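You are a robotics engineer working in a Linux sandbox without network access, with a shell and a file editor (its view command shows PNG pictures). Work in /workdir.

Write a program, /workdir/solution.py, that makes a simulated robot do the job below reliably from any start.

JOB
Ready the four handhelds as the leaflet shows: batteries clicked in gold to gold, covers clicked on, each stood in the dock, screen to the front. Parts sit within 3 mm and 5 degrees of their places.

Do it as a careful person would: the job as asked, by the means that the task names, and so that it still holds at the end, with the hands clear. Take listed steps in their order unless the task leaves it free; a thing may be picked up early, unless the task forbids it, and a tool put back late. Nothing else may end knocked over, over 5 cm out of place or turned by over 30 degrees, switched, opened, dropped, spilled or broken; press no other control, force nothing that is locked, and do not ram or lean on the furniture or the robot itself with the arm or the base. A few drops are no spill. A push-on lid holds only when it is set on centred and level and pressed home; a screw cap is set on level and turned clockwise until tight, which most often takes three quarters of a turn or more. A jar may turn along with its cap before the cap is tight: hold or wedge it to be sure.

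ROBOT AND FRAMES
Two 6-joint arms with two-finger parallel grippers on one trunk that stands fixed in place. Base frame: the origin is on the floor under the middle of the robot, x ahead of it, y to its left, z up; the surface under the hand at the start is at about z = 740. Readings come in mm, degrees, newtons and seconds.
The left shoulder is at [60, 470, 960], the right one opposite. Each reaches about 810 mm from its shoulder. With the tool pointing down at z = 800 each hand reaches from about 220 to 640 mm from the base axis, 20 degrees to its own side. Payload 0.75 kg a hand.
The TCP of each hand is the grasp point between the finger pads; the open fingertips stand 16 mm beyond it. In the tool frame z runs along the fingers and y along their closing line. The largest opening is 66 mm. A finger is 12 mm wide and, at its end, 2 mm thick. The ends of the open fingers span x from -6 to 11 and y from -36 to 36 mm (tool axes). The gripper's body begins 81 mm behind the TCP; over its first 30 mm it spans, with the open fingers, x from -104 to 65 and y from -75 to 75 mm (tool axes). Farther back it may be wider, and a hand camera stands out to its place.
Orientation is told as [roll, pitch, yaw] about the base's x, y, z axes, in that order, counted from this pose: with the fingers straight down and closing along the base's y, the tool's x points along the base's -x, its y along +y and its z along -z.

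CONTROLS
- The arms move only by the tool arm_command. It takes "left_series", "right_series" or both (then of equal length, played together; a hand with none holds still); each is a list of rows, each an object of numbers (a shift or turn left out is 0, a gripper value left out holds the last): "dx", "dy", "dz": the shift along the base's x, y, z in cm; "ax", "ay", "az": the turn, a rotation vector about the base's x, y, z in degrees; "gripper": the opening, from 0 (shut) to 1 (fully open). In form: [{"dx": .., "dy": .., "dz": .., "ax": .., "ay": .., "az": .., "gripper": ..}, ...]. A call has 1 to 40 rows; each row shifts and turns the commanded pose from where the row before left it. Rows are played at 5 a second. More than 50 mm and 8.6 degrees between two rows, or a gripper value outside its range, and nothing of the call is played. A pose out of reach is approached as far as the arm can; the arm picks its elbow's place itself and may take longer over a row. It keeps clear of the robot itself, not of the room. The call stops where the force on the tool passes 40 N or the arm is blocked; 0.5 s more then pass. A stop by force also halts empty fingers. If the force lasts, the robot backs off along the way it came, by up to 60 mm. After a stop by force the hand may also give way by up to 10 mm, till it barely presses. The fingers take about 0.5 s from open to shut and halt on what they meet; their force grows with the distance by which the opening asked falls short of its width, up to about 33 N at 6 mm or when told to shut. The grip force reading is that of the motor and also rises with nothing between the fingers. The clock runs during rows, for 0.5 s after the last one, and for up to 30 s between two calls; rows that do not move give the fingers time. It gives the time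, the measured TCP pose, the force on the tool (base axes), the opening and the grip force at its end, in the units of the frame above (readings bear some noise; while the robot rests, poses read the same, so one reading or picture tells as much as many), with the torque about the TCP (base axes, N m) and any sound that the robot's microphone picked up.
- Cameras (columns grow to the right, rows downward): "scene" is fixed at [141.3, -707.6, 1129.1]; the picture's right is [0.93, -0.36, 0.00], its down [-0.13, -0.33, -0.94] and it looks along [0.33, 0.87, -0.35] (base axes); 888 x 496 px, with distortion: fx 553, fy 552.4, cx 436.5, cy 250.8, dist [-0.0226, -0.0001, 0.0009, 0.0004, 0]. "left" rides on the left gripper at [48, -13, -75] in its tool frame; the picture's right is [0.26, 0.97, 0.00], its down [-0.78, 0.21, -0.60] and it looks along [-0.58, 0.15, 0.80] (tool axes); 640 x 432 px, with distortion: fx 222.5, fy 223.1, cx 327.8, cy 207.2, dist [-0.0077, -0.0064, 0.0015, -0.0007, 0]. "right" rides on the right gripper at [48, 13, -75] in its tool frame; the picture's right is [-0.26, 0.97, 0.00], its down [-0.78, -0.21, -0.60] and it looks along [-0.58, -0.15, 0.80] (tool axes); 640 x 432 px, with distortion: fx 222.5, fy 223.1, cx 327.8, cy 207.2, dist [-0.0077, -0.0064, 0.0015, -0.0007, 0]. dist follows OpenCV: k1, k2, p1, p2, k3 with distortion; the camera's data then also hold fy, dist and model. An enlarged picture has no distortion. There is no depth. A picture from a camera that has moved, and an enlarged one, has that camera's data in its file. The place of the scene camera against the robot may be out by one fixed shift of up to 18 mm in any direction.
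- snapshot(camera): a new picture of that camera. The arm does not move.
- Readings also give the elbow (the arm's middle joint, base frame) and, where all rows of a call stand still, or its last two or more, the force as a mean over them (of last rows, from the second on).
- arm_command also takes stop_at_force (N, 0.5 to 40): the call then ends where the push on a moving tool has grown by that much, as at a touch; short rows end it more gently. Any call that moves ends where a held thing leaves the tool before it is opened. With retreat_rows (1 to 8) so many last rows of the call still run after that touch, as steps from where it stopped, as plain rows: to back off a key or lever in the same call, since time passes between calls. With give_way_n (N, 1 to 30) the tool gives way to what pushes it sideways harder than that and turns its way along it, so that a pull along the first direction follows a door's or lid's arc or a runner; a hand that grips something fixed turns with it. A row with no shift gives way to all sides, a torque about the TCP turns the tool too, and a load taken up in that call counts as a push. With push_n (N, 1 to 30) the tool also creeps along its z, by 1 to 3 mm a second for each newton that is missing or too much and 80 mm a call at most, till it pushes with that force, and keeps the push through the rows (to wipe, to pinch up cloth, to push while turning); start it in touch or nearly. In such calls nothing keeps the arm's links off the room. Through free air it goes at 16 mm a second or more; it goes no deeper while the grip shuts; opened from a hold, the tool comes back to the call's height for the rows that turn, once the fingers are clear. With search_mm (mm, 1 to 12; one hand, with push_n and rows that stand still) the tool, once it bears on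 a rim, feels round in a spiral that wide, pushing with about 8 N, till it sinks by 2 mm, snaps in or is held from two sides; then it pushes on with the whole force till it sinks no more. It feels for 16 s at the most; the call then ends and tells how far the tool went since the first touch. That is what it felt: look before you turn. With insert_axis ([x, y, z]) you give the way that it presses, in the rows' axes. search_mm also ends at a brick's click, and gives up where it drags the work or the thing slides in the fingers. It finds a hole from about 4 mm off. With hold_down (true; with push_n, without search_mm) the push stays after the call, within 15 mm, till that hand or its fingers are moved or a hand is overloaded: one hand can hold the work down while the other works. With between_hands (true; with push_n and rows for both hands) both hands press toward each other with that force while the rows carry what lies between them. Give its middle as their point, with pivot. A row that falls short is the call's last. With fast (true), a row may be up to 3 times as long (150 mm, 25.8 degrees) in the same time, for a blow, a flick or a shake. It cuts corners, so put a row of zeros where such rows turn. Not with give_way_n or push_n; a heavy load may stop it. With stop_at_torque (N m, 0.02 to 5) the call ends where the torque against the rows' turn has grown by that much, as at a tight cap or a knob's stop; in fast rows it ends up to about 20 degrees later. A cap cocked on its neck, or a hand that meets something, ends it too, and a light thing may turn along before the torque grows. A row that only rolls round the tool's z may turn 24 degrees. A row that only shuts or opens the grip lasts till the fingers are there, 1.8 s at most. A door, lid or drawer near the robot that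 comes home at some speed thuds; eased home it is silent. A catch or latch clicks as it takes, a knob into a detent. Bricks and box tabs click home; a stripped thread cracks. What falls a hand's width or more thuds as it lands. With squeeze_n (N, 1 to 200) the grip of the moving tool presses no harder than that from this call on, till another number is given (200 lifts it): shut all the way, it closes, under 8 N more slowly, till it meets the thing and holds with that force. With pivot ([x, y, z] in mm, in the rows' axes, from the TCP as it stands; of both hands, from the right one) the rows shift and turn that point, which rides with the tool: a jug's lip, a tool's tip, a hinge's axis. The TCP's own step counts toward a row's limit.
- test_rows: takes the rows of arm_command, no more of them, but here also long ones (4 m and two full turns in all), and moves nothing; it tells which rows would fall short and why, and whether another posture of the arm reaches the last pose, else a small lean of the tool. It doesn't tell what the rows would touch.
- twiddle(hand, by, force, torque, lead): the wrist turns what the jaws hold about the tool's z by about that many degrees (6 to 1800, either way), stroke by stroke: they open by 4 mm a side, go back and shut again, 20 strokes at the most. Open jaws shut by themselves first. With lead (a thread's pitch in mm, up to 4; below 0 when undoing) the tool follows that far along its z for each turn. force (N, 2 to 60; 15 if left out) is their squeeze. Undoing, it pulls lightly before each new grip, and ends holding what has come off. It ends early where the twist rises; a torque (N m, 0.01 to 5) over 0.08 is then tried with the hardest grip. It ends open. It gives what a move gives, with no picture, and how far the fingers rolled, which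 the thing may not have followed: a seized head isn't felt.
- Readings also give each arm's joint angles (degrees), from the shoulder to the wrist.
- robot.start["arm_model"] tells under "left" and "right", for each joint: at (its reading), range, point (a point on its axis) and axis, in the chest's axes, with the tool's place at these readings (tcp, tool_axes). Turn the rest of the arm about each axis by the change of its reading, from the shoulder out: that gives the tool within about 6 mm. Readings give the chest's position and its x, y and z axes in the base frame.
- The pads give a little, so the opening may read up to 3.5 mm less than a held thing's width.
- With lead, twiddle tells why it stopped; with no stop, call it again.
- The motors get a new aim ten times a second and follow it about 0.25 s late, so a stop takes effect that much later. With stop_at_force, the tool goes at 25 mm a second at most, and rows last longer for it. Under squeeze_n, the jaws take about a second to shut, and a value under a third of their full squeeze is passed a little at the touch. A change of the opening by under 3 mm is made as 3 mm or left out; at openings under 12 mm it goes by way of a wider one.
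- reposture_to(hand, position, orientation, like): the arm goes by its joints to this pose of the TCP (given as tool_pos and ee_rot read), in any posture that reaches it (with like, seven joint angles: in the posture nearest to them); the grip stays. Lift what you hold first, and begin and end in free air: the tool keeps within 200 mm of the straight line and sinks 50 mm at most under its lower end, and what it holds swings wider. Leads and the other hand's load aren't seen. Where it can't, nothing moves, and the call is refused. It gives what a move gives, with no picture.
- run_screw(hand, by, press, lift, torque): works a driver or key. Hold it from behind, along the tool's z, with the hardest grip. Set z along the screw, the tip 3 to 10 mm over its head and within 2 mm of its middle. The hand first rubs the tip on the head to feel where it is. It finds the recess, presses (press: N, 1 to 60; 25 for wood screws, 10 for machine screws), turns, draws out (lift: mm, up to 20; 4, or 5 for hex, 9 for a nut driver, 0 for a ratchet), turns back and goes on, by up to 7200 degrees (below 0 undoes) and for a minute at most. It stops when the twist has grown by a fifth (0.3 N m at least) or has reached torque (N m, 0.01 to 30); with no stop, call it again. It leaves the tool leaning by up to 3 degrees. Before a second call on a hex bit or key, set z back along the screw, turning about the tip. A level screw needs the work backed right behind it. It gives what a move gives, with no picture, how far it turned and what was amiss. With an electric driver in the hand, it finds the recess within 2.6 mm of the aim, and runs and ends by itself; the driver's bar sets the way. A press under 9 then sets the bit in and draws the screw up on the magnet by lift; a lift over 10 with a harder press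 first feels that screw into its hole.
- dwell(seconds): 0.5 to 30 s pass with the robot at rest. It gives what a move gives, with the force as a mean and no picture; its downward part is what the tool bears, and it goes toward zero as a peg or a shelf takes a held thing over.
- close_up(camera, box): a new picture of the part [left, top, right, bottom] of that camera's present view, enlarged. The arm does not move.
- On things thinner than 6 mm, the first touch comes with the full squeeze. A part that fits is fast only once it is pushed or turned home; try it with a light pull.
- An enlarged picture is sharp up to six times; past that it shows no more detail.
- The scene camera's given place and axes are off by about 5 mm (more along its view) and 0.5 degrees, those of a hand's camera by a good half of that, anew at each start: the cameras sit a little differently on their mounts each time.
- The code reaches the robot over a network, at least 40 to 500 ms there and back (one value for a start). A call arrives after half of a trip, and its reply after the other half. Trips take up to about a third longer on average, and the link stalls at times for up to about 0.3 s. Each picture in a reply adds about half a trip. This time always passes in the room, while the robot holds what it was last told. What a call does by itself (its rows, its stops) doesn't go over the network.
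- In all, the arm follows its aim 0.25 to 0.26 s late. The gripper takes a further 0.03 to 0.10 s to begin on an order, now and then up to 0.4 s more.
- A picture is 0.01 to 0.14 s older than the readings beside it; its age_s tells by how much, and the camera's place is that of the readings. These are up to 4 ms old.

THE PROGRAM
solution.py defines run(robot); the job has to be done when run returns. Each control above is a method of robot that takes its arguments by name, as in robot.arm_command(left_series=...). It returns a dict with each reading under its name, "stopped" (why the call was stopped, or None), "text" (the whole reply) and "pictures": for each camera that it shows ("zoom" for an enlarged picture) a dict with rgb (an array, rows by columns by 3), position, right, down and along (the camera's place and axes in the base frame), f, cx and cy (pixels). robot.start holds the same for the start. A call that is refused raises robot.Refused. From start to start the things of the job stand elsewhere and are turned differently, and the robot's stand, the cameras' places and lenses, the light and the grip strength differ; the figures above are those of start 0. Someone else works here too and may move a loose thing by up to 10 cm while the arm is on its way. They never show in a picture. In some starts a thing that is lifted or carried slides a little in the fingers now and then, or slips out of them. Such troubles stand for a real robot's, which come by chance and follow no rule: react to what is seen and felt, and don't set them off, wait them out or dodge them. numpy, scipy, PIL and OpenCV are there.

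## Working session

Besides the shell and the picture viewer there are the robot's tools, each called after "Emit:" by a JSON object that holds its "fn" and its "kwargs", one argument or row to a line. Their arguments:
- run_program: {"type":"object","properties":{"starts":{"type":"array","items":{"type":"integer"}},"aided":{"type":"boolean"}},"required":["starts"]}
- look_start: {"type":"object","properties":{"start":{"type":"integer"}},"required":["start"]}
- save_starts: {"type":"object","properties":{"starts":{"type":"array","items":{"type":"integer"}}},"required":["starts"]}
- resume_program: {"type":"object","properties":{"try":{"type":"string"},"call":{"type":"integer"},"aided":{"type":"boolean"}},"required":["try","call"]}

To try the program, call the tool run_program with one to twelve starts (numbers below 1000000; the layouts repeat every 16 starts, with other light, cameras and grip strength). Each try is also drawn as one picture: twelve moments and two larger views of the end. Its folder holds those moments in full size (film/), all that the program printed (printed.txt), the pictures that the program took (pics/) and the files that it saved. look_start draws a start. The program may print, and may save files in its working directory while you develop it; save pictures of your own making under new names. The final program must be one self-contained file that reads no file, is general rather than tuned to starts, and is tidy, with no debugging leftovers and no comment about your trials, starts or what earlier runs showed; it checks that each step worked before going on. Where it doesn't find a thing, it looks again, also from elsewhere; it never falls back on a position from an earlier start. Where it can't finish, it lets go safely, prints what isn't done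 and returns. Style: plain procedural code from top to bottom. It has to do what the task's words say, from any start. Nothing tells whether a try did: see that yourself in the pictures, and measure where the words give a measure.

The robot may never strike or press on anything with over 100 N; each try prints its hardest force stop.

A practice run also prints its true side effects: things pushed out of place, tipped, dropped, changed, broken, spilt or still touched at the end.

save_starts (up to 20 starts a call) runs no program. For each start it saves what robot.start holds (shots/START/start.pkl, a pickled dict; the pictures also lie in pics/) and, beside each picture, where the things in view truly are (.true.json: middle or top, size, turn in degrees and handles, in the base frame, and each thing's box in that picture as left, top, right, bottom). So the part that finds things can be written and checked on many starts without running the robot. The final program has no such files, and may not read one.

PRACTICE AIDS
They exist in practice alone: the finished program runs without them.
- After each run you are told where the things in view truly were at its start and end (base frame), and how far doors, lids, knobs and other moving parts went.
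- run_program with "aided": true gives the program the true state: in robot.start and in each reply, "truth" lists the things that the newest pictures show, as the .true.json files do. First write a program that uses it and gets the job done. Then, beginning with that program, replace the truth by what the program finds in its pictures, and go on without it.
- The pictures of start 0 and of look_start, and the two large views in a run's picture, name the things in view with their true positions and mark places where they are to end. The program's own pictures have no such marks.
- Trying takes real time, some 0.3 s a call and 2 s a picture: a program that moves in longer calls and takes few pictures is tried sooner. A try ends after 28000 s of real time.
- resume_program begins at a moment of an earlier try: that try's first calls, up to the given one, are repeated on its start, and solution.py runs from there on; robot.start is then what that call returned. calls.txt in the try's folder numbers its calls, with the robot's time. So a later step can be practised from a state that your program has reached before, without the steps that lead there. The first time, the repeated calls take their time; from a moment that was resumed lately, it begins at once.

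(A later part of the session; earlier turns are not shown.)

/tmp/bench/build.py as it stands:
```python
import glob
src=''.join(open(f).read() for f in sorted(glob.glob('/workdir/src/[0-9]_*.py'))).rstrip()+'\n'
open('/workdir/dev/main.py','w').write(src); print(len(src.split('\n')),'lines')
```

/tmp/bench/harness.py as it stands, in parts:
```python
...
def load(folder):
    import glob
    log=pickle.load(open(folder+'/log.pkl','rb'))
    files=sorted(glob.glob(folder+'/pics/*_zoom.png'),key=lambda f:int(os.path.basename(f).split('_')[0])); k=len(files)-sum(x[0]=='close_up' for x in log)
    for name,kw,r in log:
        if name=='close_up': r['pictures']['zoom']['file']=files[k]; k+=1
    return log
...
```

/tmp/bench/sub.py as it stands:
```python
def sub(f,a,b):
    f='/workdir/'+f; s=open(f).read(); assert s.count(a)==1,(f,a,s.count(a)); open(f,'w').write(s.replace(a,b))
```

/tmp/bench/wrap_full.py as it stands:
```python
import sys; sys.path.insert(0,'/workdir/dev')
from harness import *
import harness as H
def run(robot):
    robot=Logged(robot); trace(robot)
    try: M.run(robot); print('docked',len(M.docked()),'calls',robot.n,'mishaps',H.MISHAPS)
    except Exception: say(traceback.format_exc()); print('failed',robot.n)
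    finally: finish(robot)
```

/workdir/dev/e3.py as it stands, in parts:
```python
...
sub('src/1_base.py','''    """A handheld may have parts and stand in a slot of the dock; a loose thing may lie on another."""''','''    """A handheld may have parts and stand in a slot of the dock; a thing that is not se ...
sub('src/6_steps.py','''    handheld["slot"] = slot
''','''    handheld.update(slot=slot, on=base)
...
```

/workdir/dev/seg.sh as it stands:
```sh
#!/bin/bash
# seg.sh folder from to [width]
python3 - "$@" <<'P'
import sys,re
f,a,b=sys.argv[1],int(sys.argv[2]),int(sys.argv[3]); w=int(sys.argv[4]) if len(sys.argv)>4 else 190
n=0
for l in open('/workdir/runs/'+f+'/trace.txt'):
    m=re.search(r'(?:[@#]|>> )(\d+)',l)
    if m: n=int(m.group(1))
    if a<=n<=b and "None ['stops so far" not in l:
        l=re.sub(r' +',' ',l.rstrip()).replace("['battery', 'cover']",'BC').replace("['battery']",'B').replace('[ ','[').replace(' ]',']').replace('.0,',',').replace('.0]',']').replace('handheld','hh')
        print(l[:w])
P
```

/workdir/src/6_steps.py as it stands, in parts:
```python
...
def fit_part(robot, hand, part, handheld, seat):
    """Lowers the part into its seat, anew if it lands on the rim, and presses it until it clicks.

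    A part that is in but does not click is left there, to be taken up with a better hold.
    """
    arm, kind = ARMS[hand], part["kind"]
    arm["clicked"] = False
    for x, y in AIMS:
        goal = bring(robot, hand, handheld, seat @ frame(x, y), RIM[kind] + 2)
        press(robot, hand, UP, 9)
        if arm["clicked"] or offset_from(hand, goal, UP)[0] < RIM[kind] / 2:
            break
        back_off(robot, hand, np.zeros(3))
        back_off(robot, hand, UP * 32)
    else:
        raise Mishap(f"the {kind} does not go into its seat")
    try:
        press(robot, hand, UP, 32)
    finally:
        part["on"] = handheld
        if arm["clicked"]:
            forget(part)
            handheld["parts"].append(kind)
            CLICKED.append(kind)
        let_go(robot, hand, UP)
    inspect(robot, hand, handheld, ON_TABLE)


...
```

```bash
cd /workdir; ls runs/046_start200/film; ls runs/046_start200/pics | tail -20; dev/seg.sh 041_start200 1040 1354 170 | grep -v "approach\|stands" | head -120
```

```text
00_760s.png
01_908s.png
02_1026s.png
03_1222s.png
04_1356s.png
05_1590s.png
06_1766s.png
07_2061s.png
08_2288s.png
09_2674s.png
10_2963s.png
11_3454s.png
2316_zoom.json
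2316_zoom.png
2319_zoom.json
2319_zoom.png
2322_zoom.json
2322_zoom.png
2327_zoom.json
2327_zoom.png
2330_zoom.json
2330_zoom.png
2333_zoom.json
2333_zoom.png
2336_zoom.json
2336_zoom.png
2339_zoom.json
2339_zoom.png
2342_zoom.json
2342_zoom.png
2345_zoom.json
2345_zoom.png
turn_over @1059 t=1698 left [0. -12. -13.8] [0. -10. -90.] [0. 12. 13.8] [-180. 10. -90.] battery[273.8 418.1 747.]
pick @1059 t=1698 left battery[273.8 418.1 747.] [0. -12. -13.8] [0. -10. -90.]
 see #1064 battery [] 58/0.91 moved [1.2 2.3 0.3] [-0.2 -0.1 0.] at [271.4 419.3 746.7] [179.8 0.1 -144.] true [271, 420, 747] yaw 36.0 tilt 0
 see #1072 battery [] 58/0.91 moved [0. 0.6 0.1] [-0. -0. 0.1] at [271.1 419.7 746.6] [179.8 0.1 -144.1] true [271, 420, 747] yaw 36.0 tilt 0
 see #1082 battery [] 45/0.88 moved [0.7 0.7 -0.1] [-0.4 0.1 0.3] at [267.2 420.7 780.3] [179. -0.1 -144.1] true [267, 421, 781] yaw 36.0 tilt 1
hand_over @1082 t=1756 left [0. 12. 13.8] [-180. 10. -90.]
 see #1087 battery [] 62/0.51 63/0.52 moved [-0.6 -1.5 3.4] [2.7 0.2 -0.] at [330.5 -0.8 918.5] [-88.3 0.1 180.] true [327, 3, 917] yaw 0.0 tilt 90
 see #1095 battery [] 62/0.51 63/0.52 moved [0.3 0.1 -0.9] [-0.4 -0.1 -0.4] at [330.2 -0.3 918.2] [-88.5 -0.2 180.] true [327, 3, 917] yaw 0.0 tilt 90
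 see #1110 battery [] 47/0.44 46/0.43 moved [0. 0.3 0.6] [-1.9 -0.2 -0.3] at [329.7 0.5 916.8] [-88.6 -0.1 -179.9] true [327, 4, 916] yaw 0.0 tilt 90
Looking the table over again: the battery is not where it was.
withdraw @1110 t=1792
set_down @1111 t=1794 right
 press @1119 6 [-1.1 -0.7 0.7] F [-3.1 -3.3 7.6] False
survey @1122 t=1811
found in 30s [0, 0, 0, 0]
 dock [] None False [478.1 -9.2 749.] [0. 0. -94.8] true [475, -6, 771] yaw -95.0 tilt 0
 hh B None False [302.1 230.6 750.] [0. 0. -96.8] true [300, 231, 750] yaw -97.0 tilt 0
 hh B None False [274.3 89.2 750.] [0. 0. -69.9] true [272, 91, 750] yaw -70.0 tilt 0
 hh B None False [315.1 -38.9 750.] [0. 0. -88.] true [311, -37, 750] yaw -88.0 tilt 0
 hh [] None False [266.6 -145.6 750.] [0. 0. -86.9] true [264, -143, 750] yaw -87.0 tilt 0
 battery [] None False [320.7 -222.8 747.] [180. 0. -173.8] true [315, -221, 747] yaw -174.0 tilt 180
 cover [] None False [420.6 -255. 746.2] [0. 0. 79.2] true [416, -252, 746] yaw -101.0 tilt 0
 cover [] None False [269.6 -359.2 746.2] [0. 0. 80.2] true [265, -356, 746] yaw -100.0 tilt 0
 cover [] None False [246.5 -244.6 746.2] [0. 0. 89.5] true [242, -241, 746] yaw -91.0 tilt 0
 cover [] None False [396.1 -366.7 746.2] [0. 0. 65.8] true [391, -364, 746] yaw -114.0 tilt 0
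turn_over @1168 t=1876 right [0. 10. -12.5] [-0. 0. 90.] [0. -12. 13.8] [180. 10. 90.] battery[320.7 -222.8 747.]
pick @1168 t=1876 right battery[320.7 -222.8 747.] [0. 10. -12.5] [-0. 0. 90.]
 see #1172 battery [] 76/0.93 moved [2.8 -1.5 -0.4] [0.1 -0. -0.] at [318. -224.6 747.4] [-179.9 0. -173.8] true [315, -221, 747] yaw -174.0 tilt 180
 see #1180 battery [] 76/0.93 moved [0. -0. -0.1] [0. -0. 0.] at [318. -224.6 747.4] [-179.9 0. -173.8] true [315, -221, 747] yaw -174.0 tilt 180
 see #1190 battery [] 63/0.91 moved [0. -0.1 0.4] [0.2 -0.2 -0.2] at [315.8 -226.9 777.2] [-179.3 -0.1 -173.6] true [313, -223, 777] yaw -174.0 tilt 179
hand_over @1190 t=1932 right [0. -12. 13.8] [180. 10. 90.]
 see #1195 battery [] 106/0.87 moved [0.3 1.4 5.2] [1.8 0.9 -0.] at [327.6 4.9 918.1] [92.1 0.3 -178.9] true [325, 3, 917] yaw -179.0 tilt 90
 see #1204 battery [] 94/0.77 moved [0.2 -0.3 -0.3] [-0.2 -0. -0.2] at [327.7 4.4 917.1] [91.9 0.4 -178.8] true [325, 3, 916] yaw -179.0 tilt 90
 see #1220 battery [] 83/0.76 moved [0.4 -0.6 -1.] [-1. 0.1 0.4] at [327.7 2.3 915.5] [90.9 -0.1 -179.] true [325, 2, 915] yaw -179.0 tilt 90
set_down @1220 t=1970 left
 press @1230 6 [0.3 -0.5 1.5] F [-3.5 1.4 6.8] False
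survey @1233 t=1988
found in 31s [0, 0, 0, 0]
 dock [] None False [478. -9.2 749.] [0. 0. -94.7] true [475, -6, 771] yaw -95.0 tilt 0
 hh B None False [302.1 230.6 750.] [0. 0. -96.8] true [300, 231, 750] yaw -97.0 tilt 0
 hh B None False [274.4 89.4 750.] [0. 0. -70.] true [272, 91, 750] yaw -70.0 tilt 0
 hh B None False [315.2 -38.8 750.] [0. 0. -88.1] true [311, -37, 750] yaw -88.0 tilt 0
 hh [] None False [267. -145.6 750.] [0. 0. -86.8] true [264, -143, 750] yaw -87.0 tilt 0
 battery [] None False [419.1 248.8 747.] [0. 0. -0.8] true [416, 248, 747] yaw -1.0 tilt 0
 cover [] None False [420.9 -254.9 746.2] [0. 0. 79.2] true [416, -252, 746] yaw -101.0 tilt 0
 cover [] None False [269.5 -359.5 746.2] [0. 0. 80.2] true [265, -356, 746] yaw -100.0 tilt 0
 cover [] None False [246.5 -244.7 746.2] [0. 0. 89.6] true [242, -241, 746] yaw -91.0 tilt 0
 cover [] None False [395.8 -366.7 746.2] [0. 0. 65.7] true [391, -364, 746] yaw -114.0 tilt 0
move_part @1278 t=2053 left [0. 4.9 16.1] [-180. -10. -90.] battery[419.1 248.8 747.] hh[315.2 -38.8 750.] [0. 6. 26.] [0. 0. 90.]
pick @1278 t=2053 left battery[419.1 248.8 747.] [0. 4.9 16.1] [-180. -10. -90.]
 see #1283 battery [] 110/0.95 moved [-0.7 0. 0.5] [-0. 0. 0.] at [418.4 248.8 747.5] [-0. 0. -0.8] true [416, 248, 747] yaw -1.0 tilt 0
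 see #1292 battery [] 116/0.95 moved [0. -0.2 0.] [0. 0. 0.1] at [418.5 248.6 747.5] [0. 0. -0.7] true [416, 248, 747] yaw -1.0 tilt 0
 see #1302 battery [] 101/0.94 moved [-0.2 -0.3 0.3] [0. 0.5 -0.4] at [414.7 250.9 777.7] [0.6 1.5 -1.4] true [413, 251, 777] yaw -2.0 tilt 1
 see #1305 battery [] 103/0.94 moved [0.1 -0. -0.1] [-0.2 -0.4 -0.] at [320.7 -38.6 824.7] [-0.4 -0.7 1.2] true [318, -37, 824] yaw 1.0 tilt 1
 see #1305 hh B 90/0.95 moved [-0. -1. 0.9] [-0.1 0.1 0.] at [314.2 -38.8 750.9] [-0.1 0.1 -88.1] true [311, -37, 750] yaw -88.0 tilt 0
 see #1314 battery [] 101/0.94 moved [-0.1 0. 0.2] [-0.5 0.6 0.1] at [319. -38.3 788.7] [-0.1 0.9 1.9] true [317, -37, 762] yaw -88.0 tilt 0
 see #1314 hh B 96/0.94 moved [-0.1 0.1 0.1] [0.3 0.1 0.] at [314.3 -38.7 751.1] [0.1 0.2 -88.] true [311, -37, 750] yaw -88.0 tilt 0
 press @1321 6 [1. -0.4 0.1] F [-1.6 3.5 7.3] False
move_part @1324 t=2134 right [0. 3. 16.] [-180. 0. -90.] battery[320.8 -37.3 777.5] hh[267. -145.6 750.] [0. 6. 12.] [0. 0. 0.]
pick @1324 t=2134 right battery[320.8 -37.3 777.5] [0. 3. 16.] [-180. 0. -90.]
 see #1329 battery [] 116/0.95 moved [1.5 -1.4 -1.] [-0.5 -0.5 -0.3] at [322.3 -38.6 776.5] [0. -0.6 1.8] true [317, -38, 762] yaw -88.0 tilt 0
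 see #1339 battery [] 116/0.95 moved [-0.1 -0.1 -0.] [-0.1 -0. 0.] at [322.2 -38.7 776.5] [-0.1 -0.6 1.8] true [317, -38, 762] yaw -88.0 tilt 0
 see #1348 battery [] 104/0.95 moved [0.1 0.1 -0.1] [-0. 0.3 -0.] at [320.7 -41.1 802.3] [-1.1 0.3 1.8] true [317, -38, 802] yaw 2.0 tilt 1
DROP battery row 6 at [291.6 -105. 816.]
Looking the table over again: dropped battery.
withdraw @1350 t=2167
survey @1354 t=2174
found in 30s [0, 0, 0, 0]
 dock [] None False [478.1 -9.2 749.] [0. 0. -94.7] true [475, -6, 771] yaw -95.0 tilt 0
 hh B None False [302.3 230.7 750.] [0. 0. -96.7] true [300, 231, 750] yaw -97.0 tilt 0
 hh B None False [274.5 89.1 750.] [0. 0. -69.9] true [272, 91, 750] yaw -70.0 tilt 0
 hh B None False [314.5 -40. 750.] [0. 0. -87.8] true [311, -38, 750] yaw -88.0 tilt 0
 hh [] None False [265.3 -149.7 750.] [0. 0. -87.4] true [264, -144, 750] yaw -87.0 tilt 0
 battery [] None False [291.8 -89.4 747.] [0. 0. -86.8] true [289, -86, 747] yaw -86.0 tilt 0
 cover [] None False [420.7 -255.1 746.2] [0. 0. 79.2] true [416, -252, 746] yaw -101.0 tilt 0
 cover [] None False [269.8 -359.3 746.2] [0. 0. 80.3] true [265, -356, 746] yaw -100.0 tilt 0
 cover [] None False [246.4 -244.7 746.2] [0. 0. 89.6] true [242, -241, 746] yaw -91.0 tilt 0
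 cover [] None False [396.1 -366.5 746.2] [0. 0. 65.7] true [391, -364, 746] yaw -114.0 tilt 0
```

```bash
cd /workdir; grep -n -i "force\|stop" runs/046_start200/calls.txt | head -20; python3 - <<'P'
import sys; sys.path.insert(0,'dev')
from harness import *
L=load('runs/046_start200')
first=1354
ims=[]
for n in (2108,2159,2210,2228):
    for k in range(n-first-1,n-first+2):
        if L[k][0]=='close_up':
            im=cv2.imread(L[k][2]['pictures']['zoom']['file']); ims.append(cv2.resize(im,(480,324))); break
cv2.imwrite('dev/v.png',np.vstack([np.hstack(ims[:2]),np.hstack(ims[2:4])]))
P
```

```text
(no output)
```

View /workdir/dev/v.png

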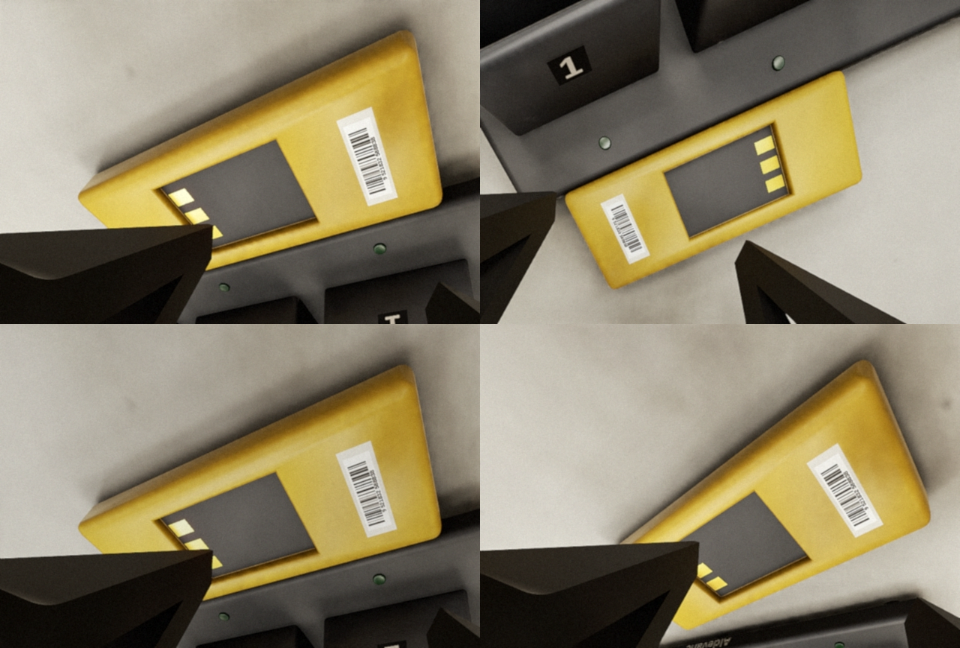

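```bash
cd /workdir; python3 - <<'P'
import sys; sys.path.insert(0,'dev')
from sub import sub
sub('src/6_steps.py','handheld["parts"].append(kind)','handheld["parts"] = handheld["parts"] + [kind]')
P
grep -n 'parts"\]\.\|parts"\] +=' src/*.py; python3 dev/build.py; cp dev/wrap_full.py solution.py
```

```text
1819 lines
```

Emit:
{"fn": "run_program", "kwargs": {
  "starts": [304,312,314,316,317,305,306,307]
}}

```text
start 304: the program ran to its end; ended at 1358 s after 1074 calls; force stops 0; side effects: none; picture: runs/048_start304/film.png
truly, at the start (base frame, mm): charging dock middle [588.0, 170.0, 771.0], turned 107.0 degrees; handheld middle [389.0, 276.0, 750.0], turned -90.0 degrees; handheld middle [365.0, 189.0, 750.0], turned -98.0 degrees; handheld middle [373.0, 78.0, 750.0], turned -81.0 degrees; handheld middle [351.0, -26.0, 750.0], turned -80.0 degrees; battery middle [681.0, 438.0, 747.0], turned -147.0 degrees; battery cover middle [340.0, -123.0, 746.0], turned 48.0 degrees; battery middle [568.0, 600.0, 747.0], turned 7.0 degrees; battery cover middle [356.0, -265.0, 746.0], turned -53.0 degrees; battery middle [402.0, 398.0, 747.0], turned -84.0 degrees; battery cover middle [504.0, -151.0, 746.0], turned -159.0 degrees; battery middle [356.0, 622.0, 747.0], turned 168.0 degrees; battery cover middle [598.0, -190.0, 746.0], turned -91.0 degrees
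truly, at the end (base frame, mm): charging dock middle [588.0, 170.0, 771.0], turned 107.0 degrees; handheld middle [587.0, 123.0, 838.0], turned -73.0 degrees; handheld middle [560.0, 208.0, 838.0], turned -73.0 degrees; handheld middle [534.0, 291.0, 838.0], turned -73.0 degrees; handheld middle [613.0, 40.0, 838.0], turned -73.0 degrees; battery middle [521.0, 287.0, 841.0], turned -72.0 degrees; battery cover middle [543.0, 203.0, 840.0], turned -73.0 degrees; battery cover middle [570.0, 117.0, 840.0], turned 107.0 degrees; battery middle [547.0, 204.0, 841.0], turned -73.0 degrees; battery cover middle [596.0, 34.0, 840.0], turned -73.0 degrees; battery middle [574.0, 119.0, 841.0], turned -72.0 degrees; battery cover middle [517.0, 285.0, 840.0], turned -72.0 degrees
docked 4 calls 1074 mishaps ['269:the right hand was stopped: stopped in row 26 (right hand): the held thing left the tool; the commanded pose is now the measured one.', '589:the right hand was stopped: stopped in row 22 (right hand): the held thing left the tool; the commanded pose is now the measured one.']

start 312: the program ran to its end; ended at 1383 s after 1049 calls; force stops 0; side effects: none; picture: runs/048_start312/film.png
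truly, at the start (base frame, mm): charging dock middle [475.0, -6.0, 771.0], turned -95.0 degrees; handheld middle [299.0, 232.0, 750.0], turned -97.0 degrees; handheld middle [272.0, 91.0, 750.0], turned -70.0 degrees; handheld middle [312.0, -35.0, 750.0], turned -88.0 degrees; handheld middle [264.0, -143.0, 750.0], turned -87.0 degrees; battery middle [316.0, 324.0, 747.0], turned -142.0 degrees; battery cover middle [242.0, -241.0, 746.0], turned -91.0 degrees; battery middle [205.0, 376.0, 747.0], turned 37.0 degrees; battery cover middle [265.0, -356.0, 746.0], turned -100.0 degrees; battery middle [516.0, 252.0, 747.0], turned -174.0 degrees; battery cover middle [416.0, -252.0, 746.0], turned -101.0 degrees; battery middle [409.0, 533.0, 747.0], turned 56.0 degrees; battery cover middle [391.0, -364.0, 746.0], turned -114.0 degrees
truly, at the end (base frame, mm): charging dock middle [475.0, -6.0, 771.0], turned -95.0 degrees; handheld middle [478.0, -138.0, 838.0], turned 85.0 degrees; handheld middle [486.0, -52.0, 838.0], turned 85.0 degrees; handheld middle [501.0, 124.0, 838.0], turned 85.0 degrees; handheld middle [494.0, 37.0, 838.0], turned 85.0 degrees; battery middle [491.0, -140.0, 841.0], turned 85.0 degrees; battery cover middle [511.0, 35.0, 840.0], turned 85.0 degrees; battery middle [507.0, 36.0, 841.0], turned 85.0 degrees; battery cover middle [503.0, -53.0, 840.0], turned -95.0 degrees; battery middle [499.0, -53.0, 841.0], turned 85.0 degrees; battery cover middle [495.0, -140.0, 840.0], turned -95.0 degrees; battery middle [515.0, 123.0, 841.0], turned 85.0 degrees; battery cover middle [519.0, 123.0, 840.0], turned -95.0 degrees
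docked 4 calls 1049 mishaps ['791:the right hand was stopped: stopped in row 4 (right hand): the held thing left the tool; the commanded pose is now the measured one.']

start 314: the program ran to its end; ended at 1462 s after 1036 calls; force stops 0; side effects: none; picture: runs/048_start314/film.png
truly, at the start (base frame, mm): charging dock middle [517.0, -97.0, 771.0], turned -84.0 degrees; handheld middle [308.0, 69.0, 750.0], turned -88.0 degrees; handheld middle [350.0, -38.0, 750.0], turned -81.0 degrees; handheld middle [351.0, -133.0, 750.0], turned -88.0 degrees; handheld middle [298.0, -214.0, 750.0], turned -85.0 degrees; battery middle [384.0, 371.0, 747.0], turned 3.0 degrees; battery cover middle [289.0, -296.0, 746.0], turned -102.0 degrees; battery middle [617.0, 251.0, 747.0], turned -15.0 degrees; battery cover middle [322.0, -388.0, 746.0], turned -107.0 degrees; battery middle [433.0, 176.0, 747.0], turned -137.0 degrees; battery cover middle [570.0, -354.0, 746.0], turned -79.0 degrees; battery middle [271.0, 200.0, 747.0], turned 156.0 degrees; battery cover middle [471.0, -484.0, 746.0], turned -105.0 degrees
truly, at the end (base frame, mm): charging dock middle [517.0, -97.0, 771.0], turned -84.0 degrees; handheld middle [527.0, -52.0, 838.0], turned 96.0 degrees; handheld middle [518.0, 36.0, 838.0], turned 96.0 degrees; handheld middle [545.0, -227.0, 838.0], turned 96.0 degrees; handheld middle [536.0, -139.0, 838.0], turned 96.0 degrees; battery middle [549.0, -138.0, 841.0], turned 96.0 degrees; battery cover middle [553.0, -137.0, 840.0], turned 96.0 degrees; battery middle [558.0, -226.0, 841.0], turned 96.0 degrees; battery cover middle [536.0, 38.0, 840.0], turned -84.0 degrees; battery middle [541.0, -51.0, 841.0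], turned 96.0 degrees; battery cover middle [545.0, -50.0, 840.0], turned 96.0 degrees; battery middle [532.0, 38.0, 841.0], turned 96.0 degrees; battery cover middle [562.0, -226.0, 840.0], turned -84.0 degrees
docked 4 calls 1036 mishaps []

start 316: the program ran to its end; ended at 2110 s after 1488 calls; force stops 0; side effects: none; picture: runs/048_start316/film.png
truly, at the start (base frame, mm): charging dock middle [643.0, 102.0, 771.0], turned -102.0 degrees; handheld middle [432.0, 270.0, 750.0], turned -80.0 degrees; handheld middle [450.0, 170.0, 750.0], turned -80.0 degrees; handheld middle [428.0, 69.0, 750.0], turned -90.0 degrees; handheld middle [411.0, -49.0, 750.0], turned -114.0 degrees; battery middle [460.0, 608.0, 747.0], turned 71.0 degrees; battery cover middle [419.0, -161.0, 746.0], turned -94.0 degrees; battery middle [360.0, 589.0, 747.0], turned 50.0 degrees; battery cover middle [428.0, -270.0, 746.0], turned -110.0 degrees; battery middle [675.0, 344.0, 747.0], turned -107.0 degrees; battery cover middle [643.0, -180.0, 746.0], turned 38.0 degrees; battery middle [558.0, 417.0, 747.0], turned 23.0 degrees; battery cover middle [622.0, -276.0, 746.0], turned -66.0 degrees
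truly, at the end (base frame, mm): charging dock middle [643.0, 102.0, 771.0], turned -102.0 degrees; handheld middle [631.0, -31.0, 838.0], turned 78.0 degrees; handheld middle [667.0, 142.0, 838.0], turned 78.0 degrees; handheld middle [685.0, 228.0, 838.0], turned 78.0 degrees; handheld middle [463.0, -213.0, 750.0], turned -135.0 degrees; battery middle [698.0, 226.0, 841.0], turned 78.0 degrees; battery cover middle [684.0, 139.0, 840.0], turned -102.0 degrees; battery middle [644.0, -34.0, 841.0], turned 78.0 degrees; battery cover middle [702.0, 225.0, 840.0], turned 78.0 degrees; battery middle [467.0, -217.0, 762.0], turned -135.0 degrees; battery cover middle [597.0, -293.0, 746.0], turned 37.0 degrees; battery cover middle [648.0, -35.0, 840.0], turned -102.0 degrees
docked 3 calls 1488 mishaps ['279:the handheld is not where it was.', '393:the handheld is not where it was.', '568:the handheld is not where it was.', '1403:the handheld is not where it was.']

start 317: the program ran to its end; ended at 1506 s after 1225 calls; force stops 0; side effects: none; picture: runs/048_start317/film.png
truly, at the start (base frame, mm): charging dock middle [593.0, -52.0, 771.0], turned -94.0 degrees; handheld middle [377.0, 164.0, 750.0], turned -93.0 degrees; handheld middle [392.0, 33.0, 750.0], turned 91.0 degrees; handheld middle [396.0, -72.0, 750.0], turned -89.0 degrees; handheld middle [375.0, -183.0, 750.0], turned -73.0 degrees; battery middle [406.0, 411.0, 747.0], turned -113.0 degrees; battery cover middle [329.0, -302.0, 746.0], turned -15.0 degrees; battery middle [323.0, 402.0, 747.0], turned -155.0 degrees; battery cover middle [382.0, -438.0, 746.0], turned -83.0 degrees; battery middle [386.0, 246.0, 747.0], turned 170.0 degrees; battery cover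 middle [524.0, -287.0, 746.0], turned -85.0 degrees; battery middle [618.0, 336.0, 747.0], turned -3.0 degrees; battery cover middle [595.0, -394.0, 746.0], turned -112.0 degrees; leaflet middle [814.0, 43.0, 873.0], turned -91.0 degrees
truly, at the end (base frame, mm): charging dock middle [593.0, -52.0, 771.0], turned -94.0 degrees; handheld middle [612.0, -10.0, 838.0], turned 86.0 degrees; handheld middle [599.0, -185.0, 838.0], turned 86.0 degrees; handheld middle [618.0, 79.0, 838.0], turned 86.0 degrees; handheld middle [605.0, -97.0, 838.0], turned 86.0 degrees; battery middle [612.0, -186.0, 841.0], turned 86.0 degrees; battery middle [631.0, 78.0, 841.0], turned 86.0 degrees; battery middle [625.0, -11.0, 841.0], turned 86.0 degrees; battery cover middle [635.0, 78.0, 840.0], turned -94.0 degrees; battery middle [618.0, -98.0, 841.0], turned 86.0 degrees; battery cover middle [616.0, -186.0, 840.0], turned -94.0 degrees
docked 4 calls 1225 mishaps ['786:the right hand was stopped: stopped in row 16 (right hand): the held thing left the tool; the commanded pose is now the measured one.']

start 305: the program ran to its end; ended at 1207 s after 1018 calls; force stops 0; side effects: none; picture: runs/048_start305/film.png
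truly, at the start (base frame, mm): charging dock middle [492.0, -13.0, 771.0], turned -98.0 degrees; handheld middle [283.0, 168.0, 750.0], turned -82.0 degrees; handheld middle [268.0, 69.0, 750.0], turned -97.0 degrees; handheld middle [267.0, -26.0, 750.0], turned -99.0 degrees; handheld middle [310.0, -139.0, 750.0], turned -91.0 degrees; battery middle [468.0, 310.0, 747.0], turned -147.0 degrees; battery cover middle [229.0, -252.0, 746.0], turned -73.0 degrees; battery middle [244.0, 254.0, 747.0], turned 115.0 degrees; battery cover middle [252.0, -338.0, 746.0], turned -74.0 degrees; battery middle [284.0, 331.0, 747.0], turned 124.0 degrees; battery cover middle [348.0, -226.0, 746.0], turned -89.0 degrees; battery middle [274.0, 429.0, 747.0], turned -49.0 degrees; battery cover middle [487.0, -328.0, 746.0], turned 40.0 degrees; leaflet middle [731.0, 87.0, 873.0], turned -78.0 degrees
truly, at the end (base frame, mm): charging dock middle [492.0, -13.0, 771.0], turned -98.0 degrees; handheld middle [489.0, -146.0, 838.0], turned 82.0 degrees; handheld middle [501.0, -59.0, 838.0], turned 82.0 degrees; handheld middle [513.0, 29.0, 838.0], turned 82.0 degrees; handheld middle [524.0, 116.0, 838.0], turned 82.0 degrees; battery middle [526.0, 27.0, 841.0], turned 82.0 degrees; battery middle [502.0, -148.0, 841.0], turned 82.0 degrees; battery middle [538.0, 114.0, 841.0], turned 82.0 degrees; battery cover middle [506.0, -149.0, 840.0], turned -98.0 degrees; battery middle [514.0, -61.0, 841.0], turned 82.0 degrees; battery cover middle [518.0, -62.0, 840.0], turned 82.0 degrees
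docked 4 calls 1018 mishaps ['73:the left hand was stopped: stopped in row 30 (left hand): the held thing left the tool; the commanded pose is now the measured one.']

start 306: the program ran to its end; ended at 1327 s after 1181 calls; force stops 0; side effects: none; picture: runs/048_start306/film.png
truly, at the start (base frame, mm): charging dock middle [557.0, 74.0, 771.0], turned -105.0 degrees; handheld middle [312.0, 230.0, 750.0], turned -82.0 degrees; handheld middle [296.0, 121.0, 750.0], turned -97.0 degrees; handheld middle [316.0, 12.0, 750.0], turned -88.0 degrees; handheld middle [313.0, -87.0, 750.0], turned -75.0 degrees; battery middle [335.0, 373.0, 747.0], turned -39.0 degrees; battery cover middle [298.0, -198.0, 746.0], turned 151.0 degrees; battery middle [454.0, 377.0, 747.0], turned -169.0 degrees; battery cover middle [415.0, -373.0, 746.0], turned -97.0 degrees; battery middle [546.0, 374.0, 747.0], turned 61.0 degrees; battery cover middle [532.0, -185.0, 746.0], turned -54.0 degrees; battery middle [374.0, 520.0, 747.0], turned 91.0 degrees; battery cover middle [392.0, -266.0, 746.0], turned -100.0 degrees
truly, at the end (base frame, mm): charging dock middle [557.0, 74.0, 771.0], turned -105.0 degrees; handheld middle [537.0, -58.0, 838.0], turned 75.0 degrees; handheld middle [606.0, 197.0, 838.0], turned 75.0 degrees; handheld middle [560.0, 27.0, 838.0], turned 75.0 degrees; handheld middle [583.0, 112.0, 838.0], turned 75.0 degrees; battery middle [549.0, -62.0, 841.0], turned 75.0 degrees; battery middle [619.0, 193.0, 841.0], turned 75.0 degrees; battery cover middle [577.0, 23.0, 840.0], turned 75.0 degrees; battery middle [573.0, 24.0, 841.0], turned 75.0 degrees; battery cover middle [553.0, -63.0, 840.0], turned -105.0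 degrees
docked 4 calls 1181 mishaps ['549:the cover is not where it was.']

start 307: the program ran to its end; ended at 1117 s after 1020 calls; force stops 0; side effects: none; picture: runs/048_start307/film.png
truly, at the start (base frame, mm): charging dock middle [534.0, -3.0, 771.0], turned -93.0 degrees; handheld middle [306.0, 141.0, 750.0], turned -61.0 degrees; handheld middle [339.0, 21.0, 750.0], turned -96.0 degrees; handheld middle [322.0, -69.0, 750.0], turned -87.0 degrees; handheld middle [354.0, -158.0, 750.0], turned 87.0 degrees; battery middle [283.0, 270.0, 747.0], turned 81.0 degrees; battery cover middle [269.0, -293.0, 746.0], turned 106.0 degrees; battery middle [345.0, 492.0, 747.0], turned -159.0 degrees; battery cover middle [340.0, -395.0, 746.0], turned -75.0 degrees; battery middle [559.0, 463.0, 747.0], turned 93.0 degrees; battery cover middle [522.0, -251.0, 746.0], turned -77.0 degrees; battery middle [429.0, 273.0, 747.0], turned 137.0 degrees; battery cover middle [431.0, -325.0, 746.0], turned -84.0 degrees
truly, at the end (base frame, mm): charging dock middle [534.0, -3.0, 771.0], turned -93.0 degrees; handheld middle [542.0, -136.0, 838.0], turned 87.0 degrees; handheld middle [547.0, -48.0, 838.0], turned 87.0 degrees; handheld middle [552.0, 39.0, 838.0], turned 87.0 degrees; handheld middle [557.0, 128.0, 838.0], turned 87.0 degrees; battery middle [570.0, 127.0, 841.0], turned 87.0 degrees; battery middle [565.0, 39.0, 841.0], turned 87.0 degrees; battery cover middle [559.0, -137.0, 840.0], turned -93.0 degrees; battery cover middle [569.0, 38.0, 840.0], turned -93.0 degrees; battery middle [555.0, -137.0, 841.0], turned 87.0 degrees; battery cover middle [575.0, 127.0, 840.0], turned -93.0 degrees
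docked 4 calls 1020 mishaps []
```

```bash
cd /workdir; dev/seg.sh 048_start316 0 700 170 | grep -v "approach\|stands\| press\|pick @" | grep -v " see .* battery \[\]\| see .* cover \[\]" | head -150
```

```text
survey @0 t=0
found in 27s []
 dock [] None False [655.4 100. 749.] [0. 0. -101.9]
 hh [] None False [438.8 68. 750.] [0. 0. -90.9]
 hh [] None False [461.5 169.5 750.] [0. 0. -80.1]
 hh [] None False [445. 271.4 750.] [0. 0. -80.6]
 hh [] None False [420.7 -51.3 750.] [0. 0. -114.3]
 battery [] None False [690.2 343.9 747.] [0. 0. -107.6]
 battery [] None False [572.2 418.7 747.] [0. 0. 23.7]
 battery [] None False [473.9 612.5 747.] [0. 0. 71.9]
 battery [] None False [374.4 592.2 747.] [0. 0. 50.9]
 cover [] None False [429.7 -162.9 746.2] [0. 0. 85.9]
 cover [] None False [436.2 -273.5 746.2] [0. 0. 69.7]
 cover [] None False [651.9 -183.5 746.2] [0. 0. 37.7]
 cover [] None False [632.7 -280.3 746.2] [0. 0. 113.3]
move_part @48 t=72 left [0. 3. 16.] [-180. 0. -90.] battery[377.2 591.4 747.] hh[446.1 268.6 750.] [0. 6. 12.] [0. 0. 0.]
fit_part @72 t=137 left battery[452.3 270.9 810.3] hh[446.1 268.6 750.] [0. 6. 12.] [0. 0. 0.]
 see #74 hh [] 79/0.96 moved [-0.7 -1.2 -0.5] [-0.1 -0. -0.] at [444.9 269.1 749.5] [-0.1 -0. -80.9]
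 see #83 hh [] 85/1.00 moved [-0.2 -0.3 -0.2] [0. -0.1 -0.1] at [444.6 269.2 749.2] [-0.1 -0.2 -81.]
 >> 92 None ['heard: snap']
 see #97 hh B 239/0.98 moved [0.2 1.3 -0.2] [0.1 0.3 0.1] at [445.9 269.2 749.] [0. 0.1 -80.9]
move_part @97 t=161 left [0. 3. 16.] [-180. 0. -90.] battery[574.8 415. 747.] hh[462.6 167.3 750.] [0. 6. 12.] [0. 0. 0.]
fit_part @121 t=192 left battery[464.1 170.9 796.3] hh[462.6 167.3 750.] [0. 6. 12.] [0. 0. 0.]
 see #123 hh [] 73/0.99 moved [-1.6 -1.7 -0.8] [-0. -0.1 -0.] at [460.7 168.6 749.2] [-0. -0.1 -80.4]
 see #132 hh [] 81/1.00 moved [-0.3 0.4 0.2] [-0. -0.1 -0.1] at [461. 169. 749.4] [-0. -0.2 -80.5]
 >> 142 None ['heard: snap']
 see #147 hh B 235/0.96 moved [0.4 -0.8 -0.4] [0.1 0.3 -0.] at [460.2 168.5 749.] [0. 0.1 -80.6]
move_part @147 t=217 left [0. -4.9 16.1] [180. -10. 90.] battery[477.5 609.9 747.] hh[439. 65.9 750.] [0. 6. 12.] [0. 0. 0.]
fit_part @171 t=248 left battery[443.3 67.8 809.6] hh[439. 65.9 750.] [0. 6. 12.] [0. 0. 0.]
 see #173 hh [] 73/1.00 moved [-1.1 -0.8 -0.3] [0.3 0. 0.] at [438.2 67. 749.7] [0.3 0. -91.2]
 see #181 hh [] 104/0.81 moved [0.4 -0.4 -0.2] [0.5 -0. 0.1] at [437.9 66.6 749.5] [0.8 -0. -91.1]
 >> 191 None ['heard: snap']
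 see #196 hh B 240/0.88 moved [1.6 0.4 0.1] [-0.3 -0.1 0.] at [438.3 65. 749.5] [0.5 -0.1 -91.1]
move_part @196 t=272 left [-0. -2.5 18.5] [180. 28. -90.] battery[692.8 339.9 747.] hh[420.4 -52.3 750.] [0. 6. 12.] [0. 0. 0.]
fit_part @221 t=306 left battery[422.7 -56.2 816.1] hh[420.4 -52.3 750.] [0. 6. 12.] [0. 0. 0.]
 see #223 hh [] 64/0.88 moved [-2.1 -1.5 0.5] [0.3 -0.2 0.1] at [419.9 -49.7 750.5] [0.3 -0.2 -114.7]
 see #232 hh [] 51/0.96 moved [0.1 -0.5 0.1] [0.2 -0.1 -0.] at [419.4 -49.7 750.6] [0.5 -0.3 -114.7]
 >> 249 None ['heard: snap']
 see #253 hh [] 72/0.94 moved [-10.2 -2.5 -0.7] [-0. -0.1 -1.1] at [421.4 -39.4 749.8] [0.5 -0.4 -115.8]
move_part @253 t=338 right [0. -4.9 16.1] [180. -10. 90.] battery[424.5 -53.6 763.2] hh[421.4 -39.4 749.8] [0. 6. 12.] [0. 0. 0.]
fit_part @277 t=370 right battery[423.9 -44.9 797.8] hh[421.4 -39.4 749.8] [0. 6. 12.] [0. 0. 0.]
 see #279 hh [] 43/0.46 43/0.46 moved [-7.6 -4. 2.2] [0. -0.2 -0.4] at [421.4 -39.4 749.8] [0.5 -0.4 -115.8]
Looking the table over again: the hh is not where it was.
withdraw @279 t=371
set_down @280 t=373 right
survey @322 t=420
found in 17s []
 dock [] None False [656.9 96. 749.] [0. 0. -102.3]
 hh B None False [438.7 63.4 750.] [0. 0. -91.2]
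 hh B None False [461.1 166.7 750.] [0. 0. -80.5]
 hh B None False [446. 269.2 750.] [0. 0. -80.7]
 cover [] None False [425.3 -165.8 746.2] [0. 0. 85.4]
 cover [] None False [434.2 -275.5 746.2] [0. 0. 69.7]
 cover [] None False [651.6 -186.8 746.2] [0. 0. 37.3]
 cover [] None False [632.1 -284.3 746.2] [0. 0. 113.2]
 hh [] None False [520.6 -141.7 750.] [0. 0. -146.3]
 battery [] None True [524.6 -147.9 762.6] [0.8 2.1 -146.]
move_part @368 t=490 right [0. 3. 16.] [-180. 0. -90.] battery[524.6 -147.9 762.6] hh[520.6 -141.7 750.] [0. 6. 12.] [0. 0. 0.]
fit_part @391 t=537 right battery[521.2 -150.4 797.1] hh[520.6 -141.7 750.] [0. 6. 12.] [0. 0. 0.]
 see #393 hh [] 39/0.41 39/0.58 moved [0.1 1.9 0.] [-0. -0. 0.2] at [520.6 -141.7 750.] [0. 0. -146.3]
Looking the table over again: the hh is not where it was.
withdraw @393 t=538
set_down @394 t=540 right
survey @430 t=584
found in 25s []
 dock [] None False [656.8 96.4 749.] [0. 0. -102.2]
 hh B None False [461.3 166.5 750.] [0. 0. -80.6]
 hh B None False [446. 269.2 750.] [0. 0. -80.7]
 hh B None False [443. 70.9 750.] [0. 0. -90.9]
 cover [] None False [425.4 -165.7 746.2] [0. 0. 85.3]
 cover [] None False [434.3 -275.3 746.2] [0. 0. 69.7]
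 cover [] None False [633. -284.6 746.2] [0. 0. 113.1]
 cover [] None False [651.6 -187. 746.2] [0. 0. 37.2]
 hh [] None True [448.6 -10. 765.8] [-9. 5.5 -146.3]
 battery [] None True [451.8 -17.8 776.3] [-9.6 8.7 -146.5]
drag @476 t=654 right battery[451.8 -17.8 776.3] [-1.7 -2.4 23.5] [-175.3 7.9 26.9]
survey @498 t=708
found in 18s []
 dock [] None False [656.8 96.3 749.] [0. 0. -102.2]
 hh B None False [461.8 166.4 750.] [0. 0. -80.7]
 hh B None False [443.4 71.5 750.] [0. 0. -90.9]
 hh B None False [446.3 269.1 750.] [0. 0. -80.8]
 cover [] None False [425. -166. 746.2] [0. 0. 85.3]
 cover [] None False [435.9 -275.3 746.2] [0. 0. 69.9]
 cover [] None False [633.2 -284.9 746.2] [0. 0. 112.9]
 cover [] None False [651.2 -187.2 746.2] [0. 0. 37.1]
 hh [] None False [421.5 -37.2 750.] [0. 0. -135.7]
 battery [] None True [425.9 -42.9 762.6] [0.4 0.6 -135.8]
move_part @544 t=778 right [0. 3. 16.] [-180. 0. -90.] battery[425.9 -42.9 762.6] hh[421.5 -37.2 750.] [0. 6. 12.] [0. 0. 0.]
fit_part @566 t=824 right battery[425.1 -42.2 801.5] hh[421.5 -37.2 750.] [0. 6. 12.] [0. 0. 0.]
 see #568 hh [] 41/0.41 41/0.41 moved [-4.2 -4.4 0.4] [0.1 -0.1 -0.1] at [421.5 -37.2 750.] [0. 0. -135.7]
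Looking the table over again: the hh is not where it was.
withdraw @568 t=825
set_down @569 t=827 right
survey @612 t=877
found in 12s []
 dock [] None False [657.1 96. 749.] [0. 0. -102.3]
 hh B None False [461.5 166.5 750.] [0. 0. -80.6]
 hh B None False [443.4 71.5 750.] [0. 0. -91.]
 hh B None False [447.9 268.4 750.] [0. 0. -81.]
 battery [] None False [533.9 -148.8 747.] [0. 0. -136.4]
 cover [] None False [426.7 -164.8 746.2] [0. 0. 85.6]
 cover [] None False [434. -275.7 746.2] [0. 0. 69.9]
 cover [] None False [633.1 -285.3 746.2] [0. 0. 112.8]
 cover [] None False [651.1 -187.3 746.2] [0. 0. 37.1]
 hh [] None False [519.5 -142.4 750.] [0. 0. -135.5]
move_part @658 t=946 right [0. 8.1 11.6] [-180. -30. -90.] cover[426.7 -164.8 746.2] hh[443.4 71.5 750.] [0. 6. 25.2] [0. 0. -90.]
 see #685 hh B 39/1.00 moved [1.3 -1.1 0.9] [0.1 -0.1 0.4] at [442.3 70.2 750.9] [0.1 -0.1 -90.6]
 see #694 hh B 67/1.00 moved [-0. -0.1 0.1] [-0.1 -0.1 0.] at [442.2 70.2 751.1] [0.1 -0.1 -90.6]
```

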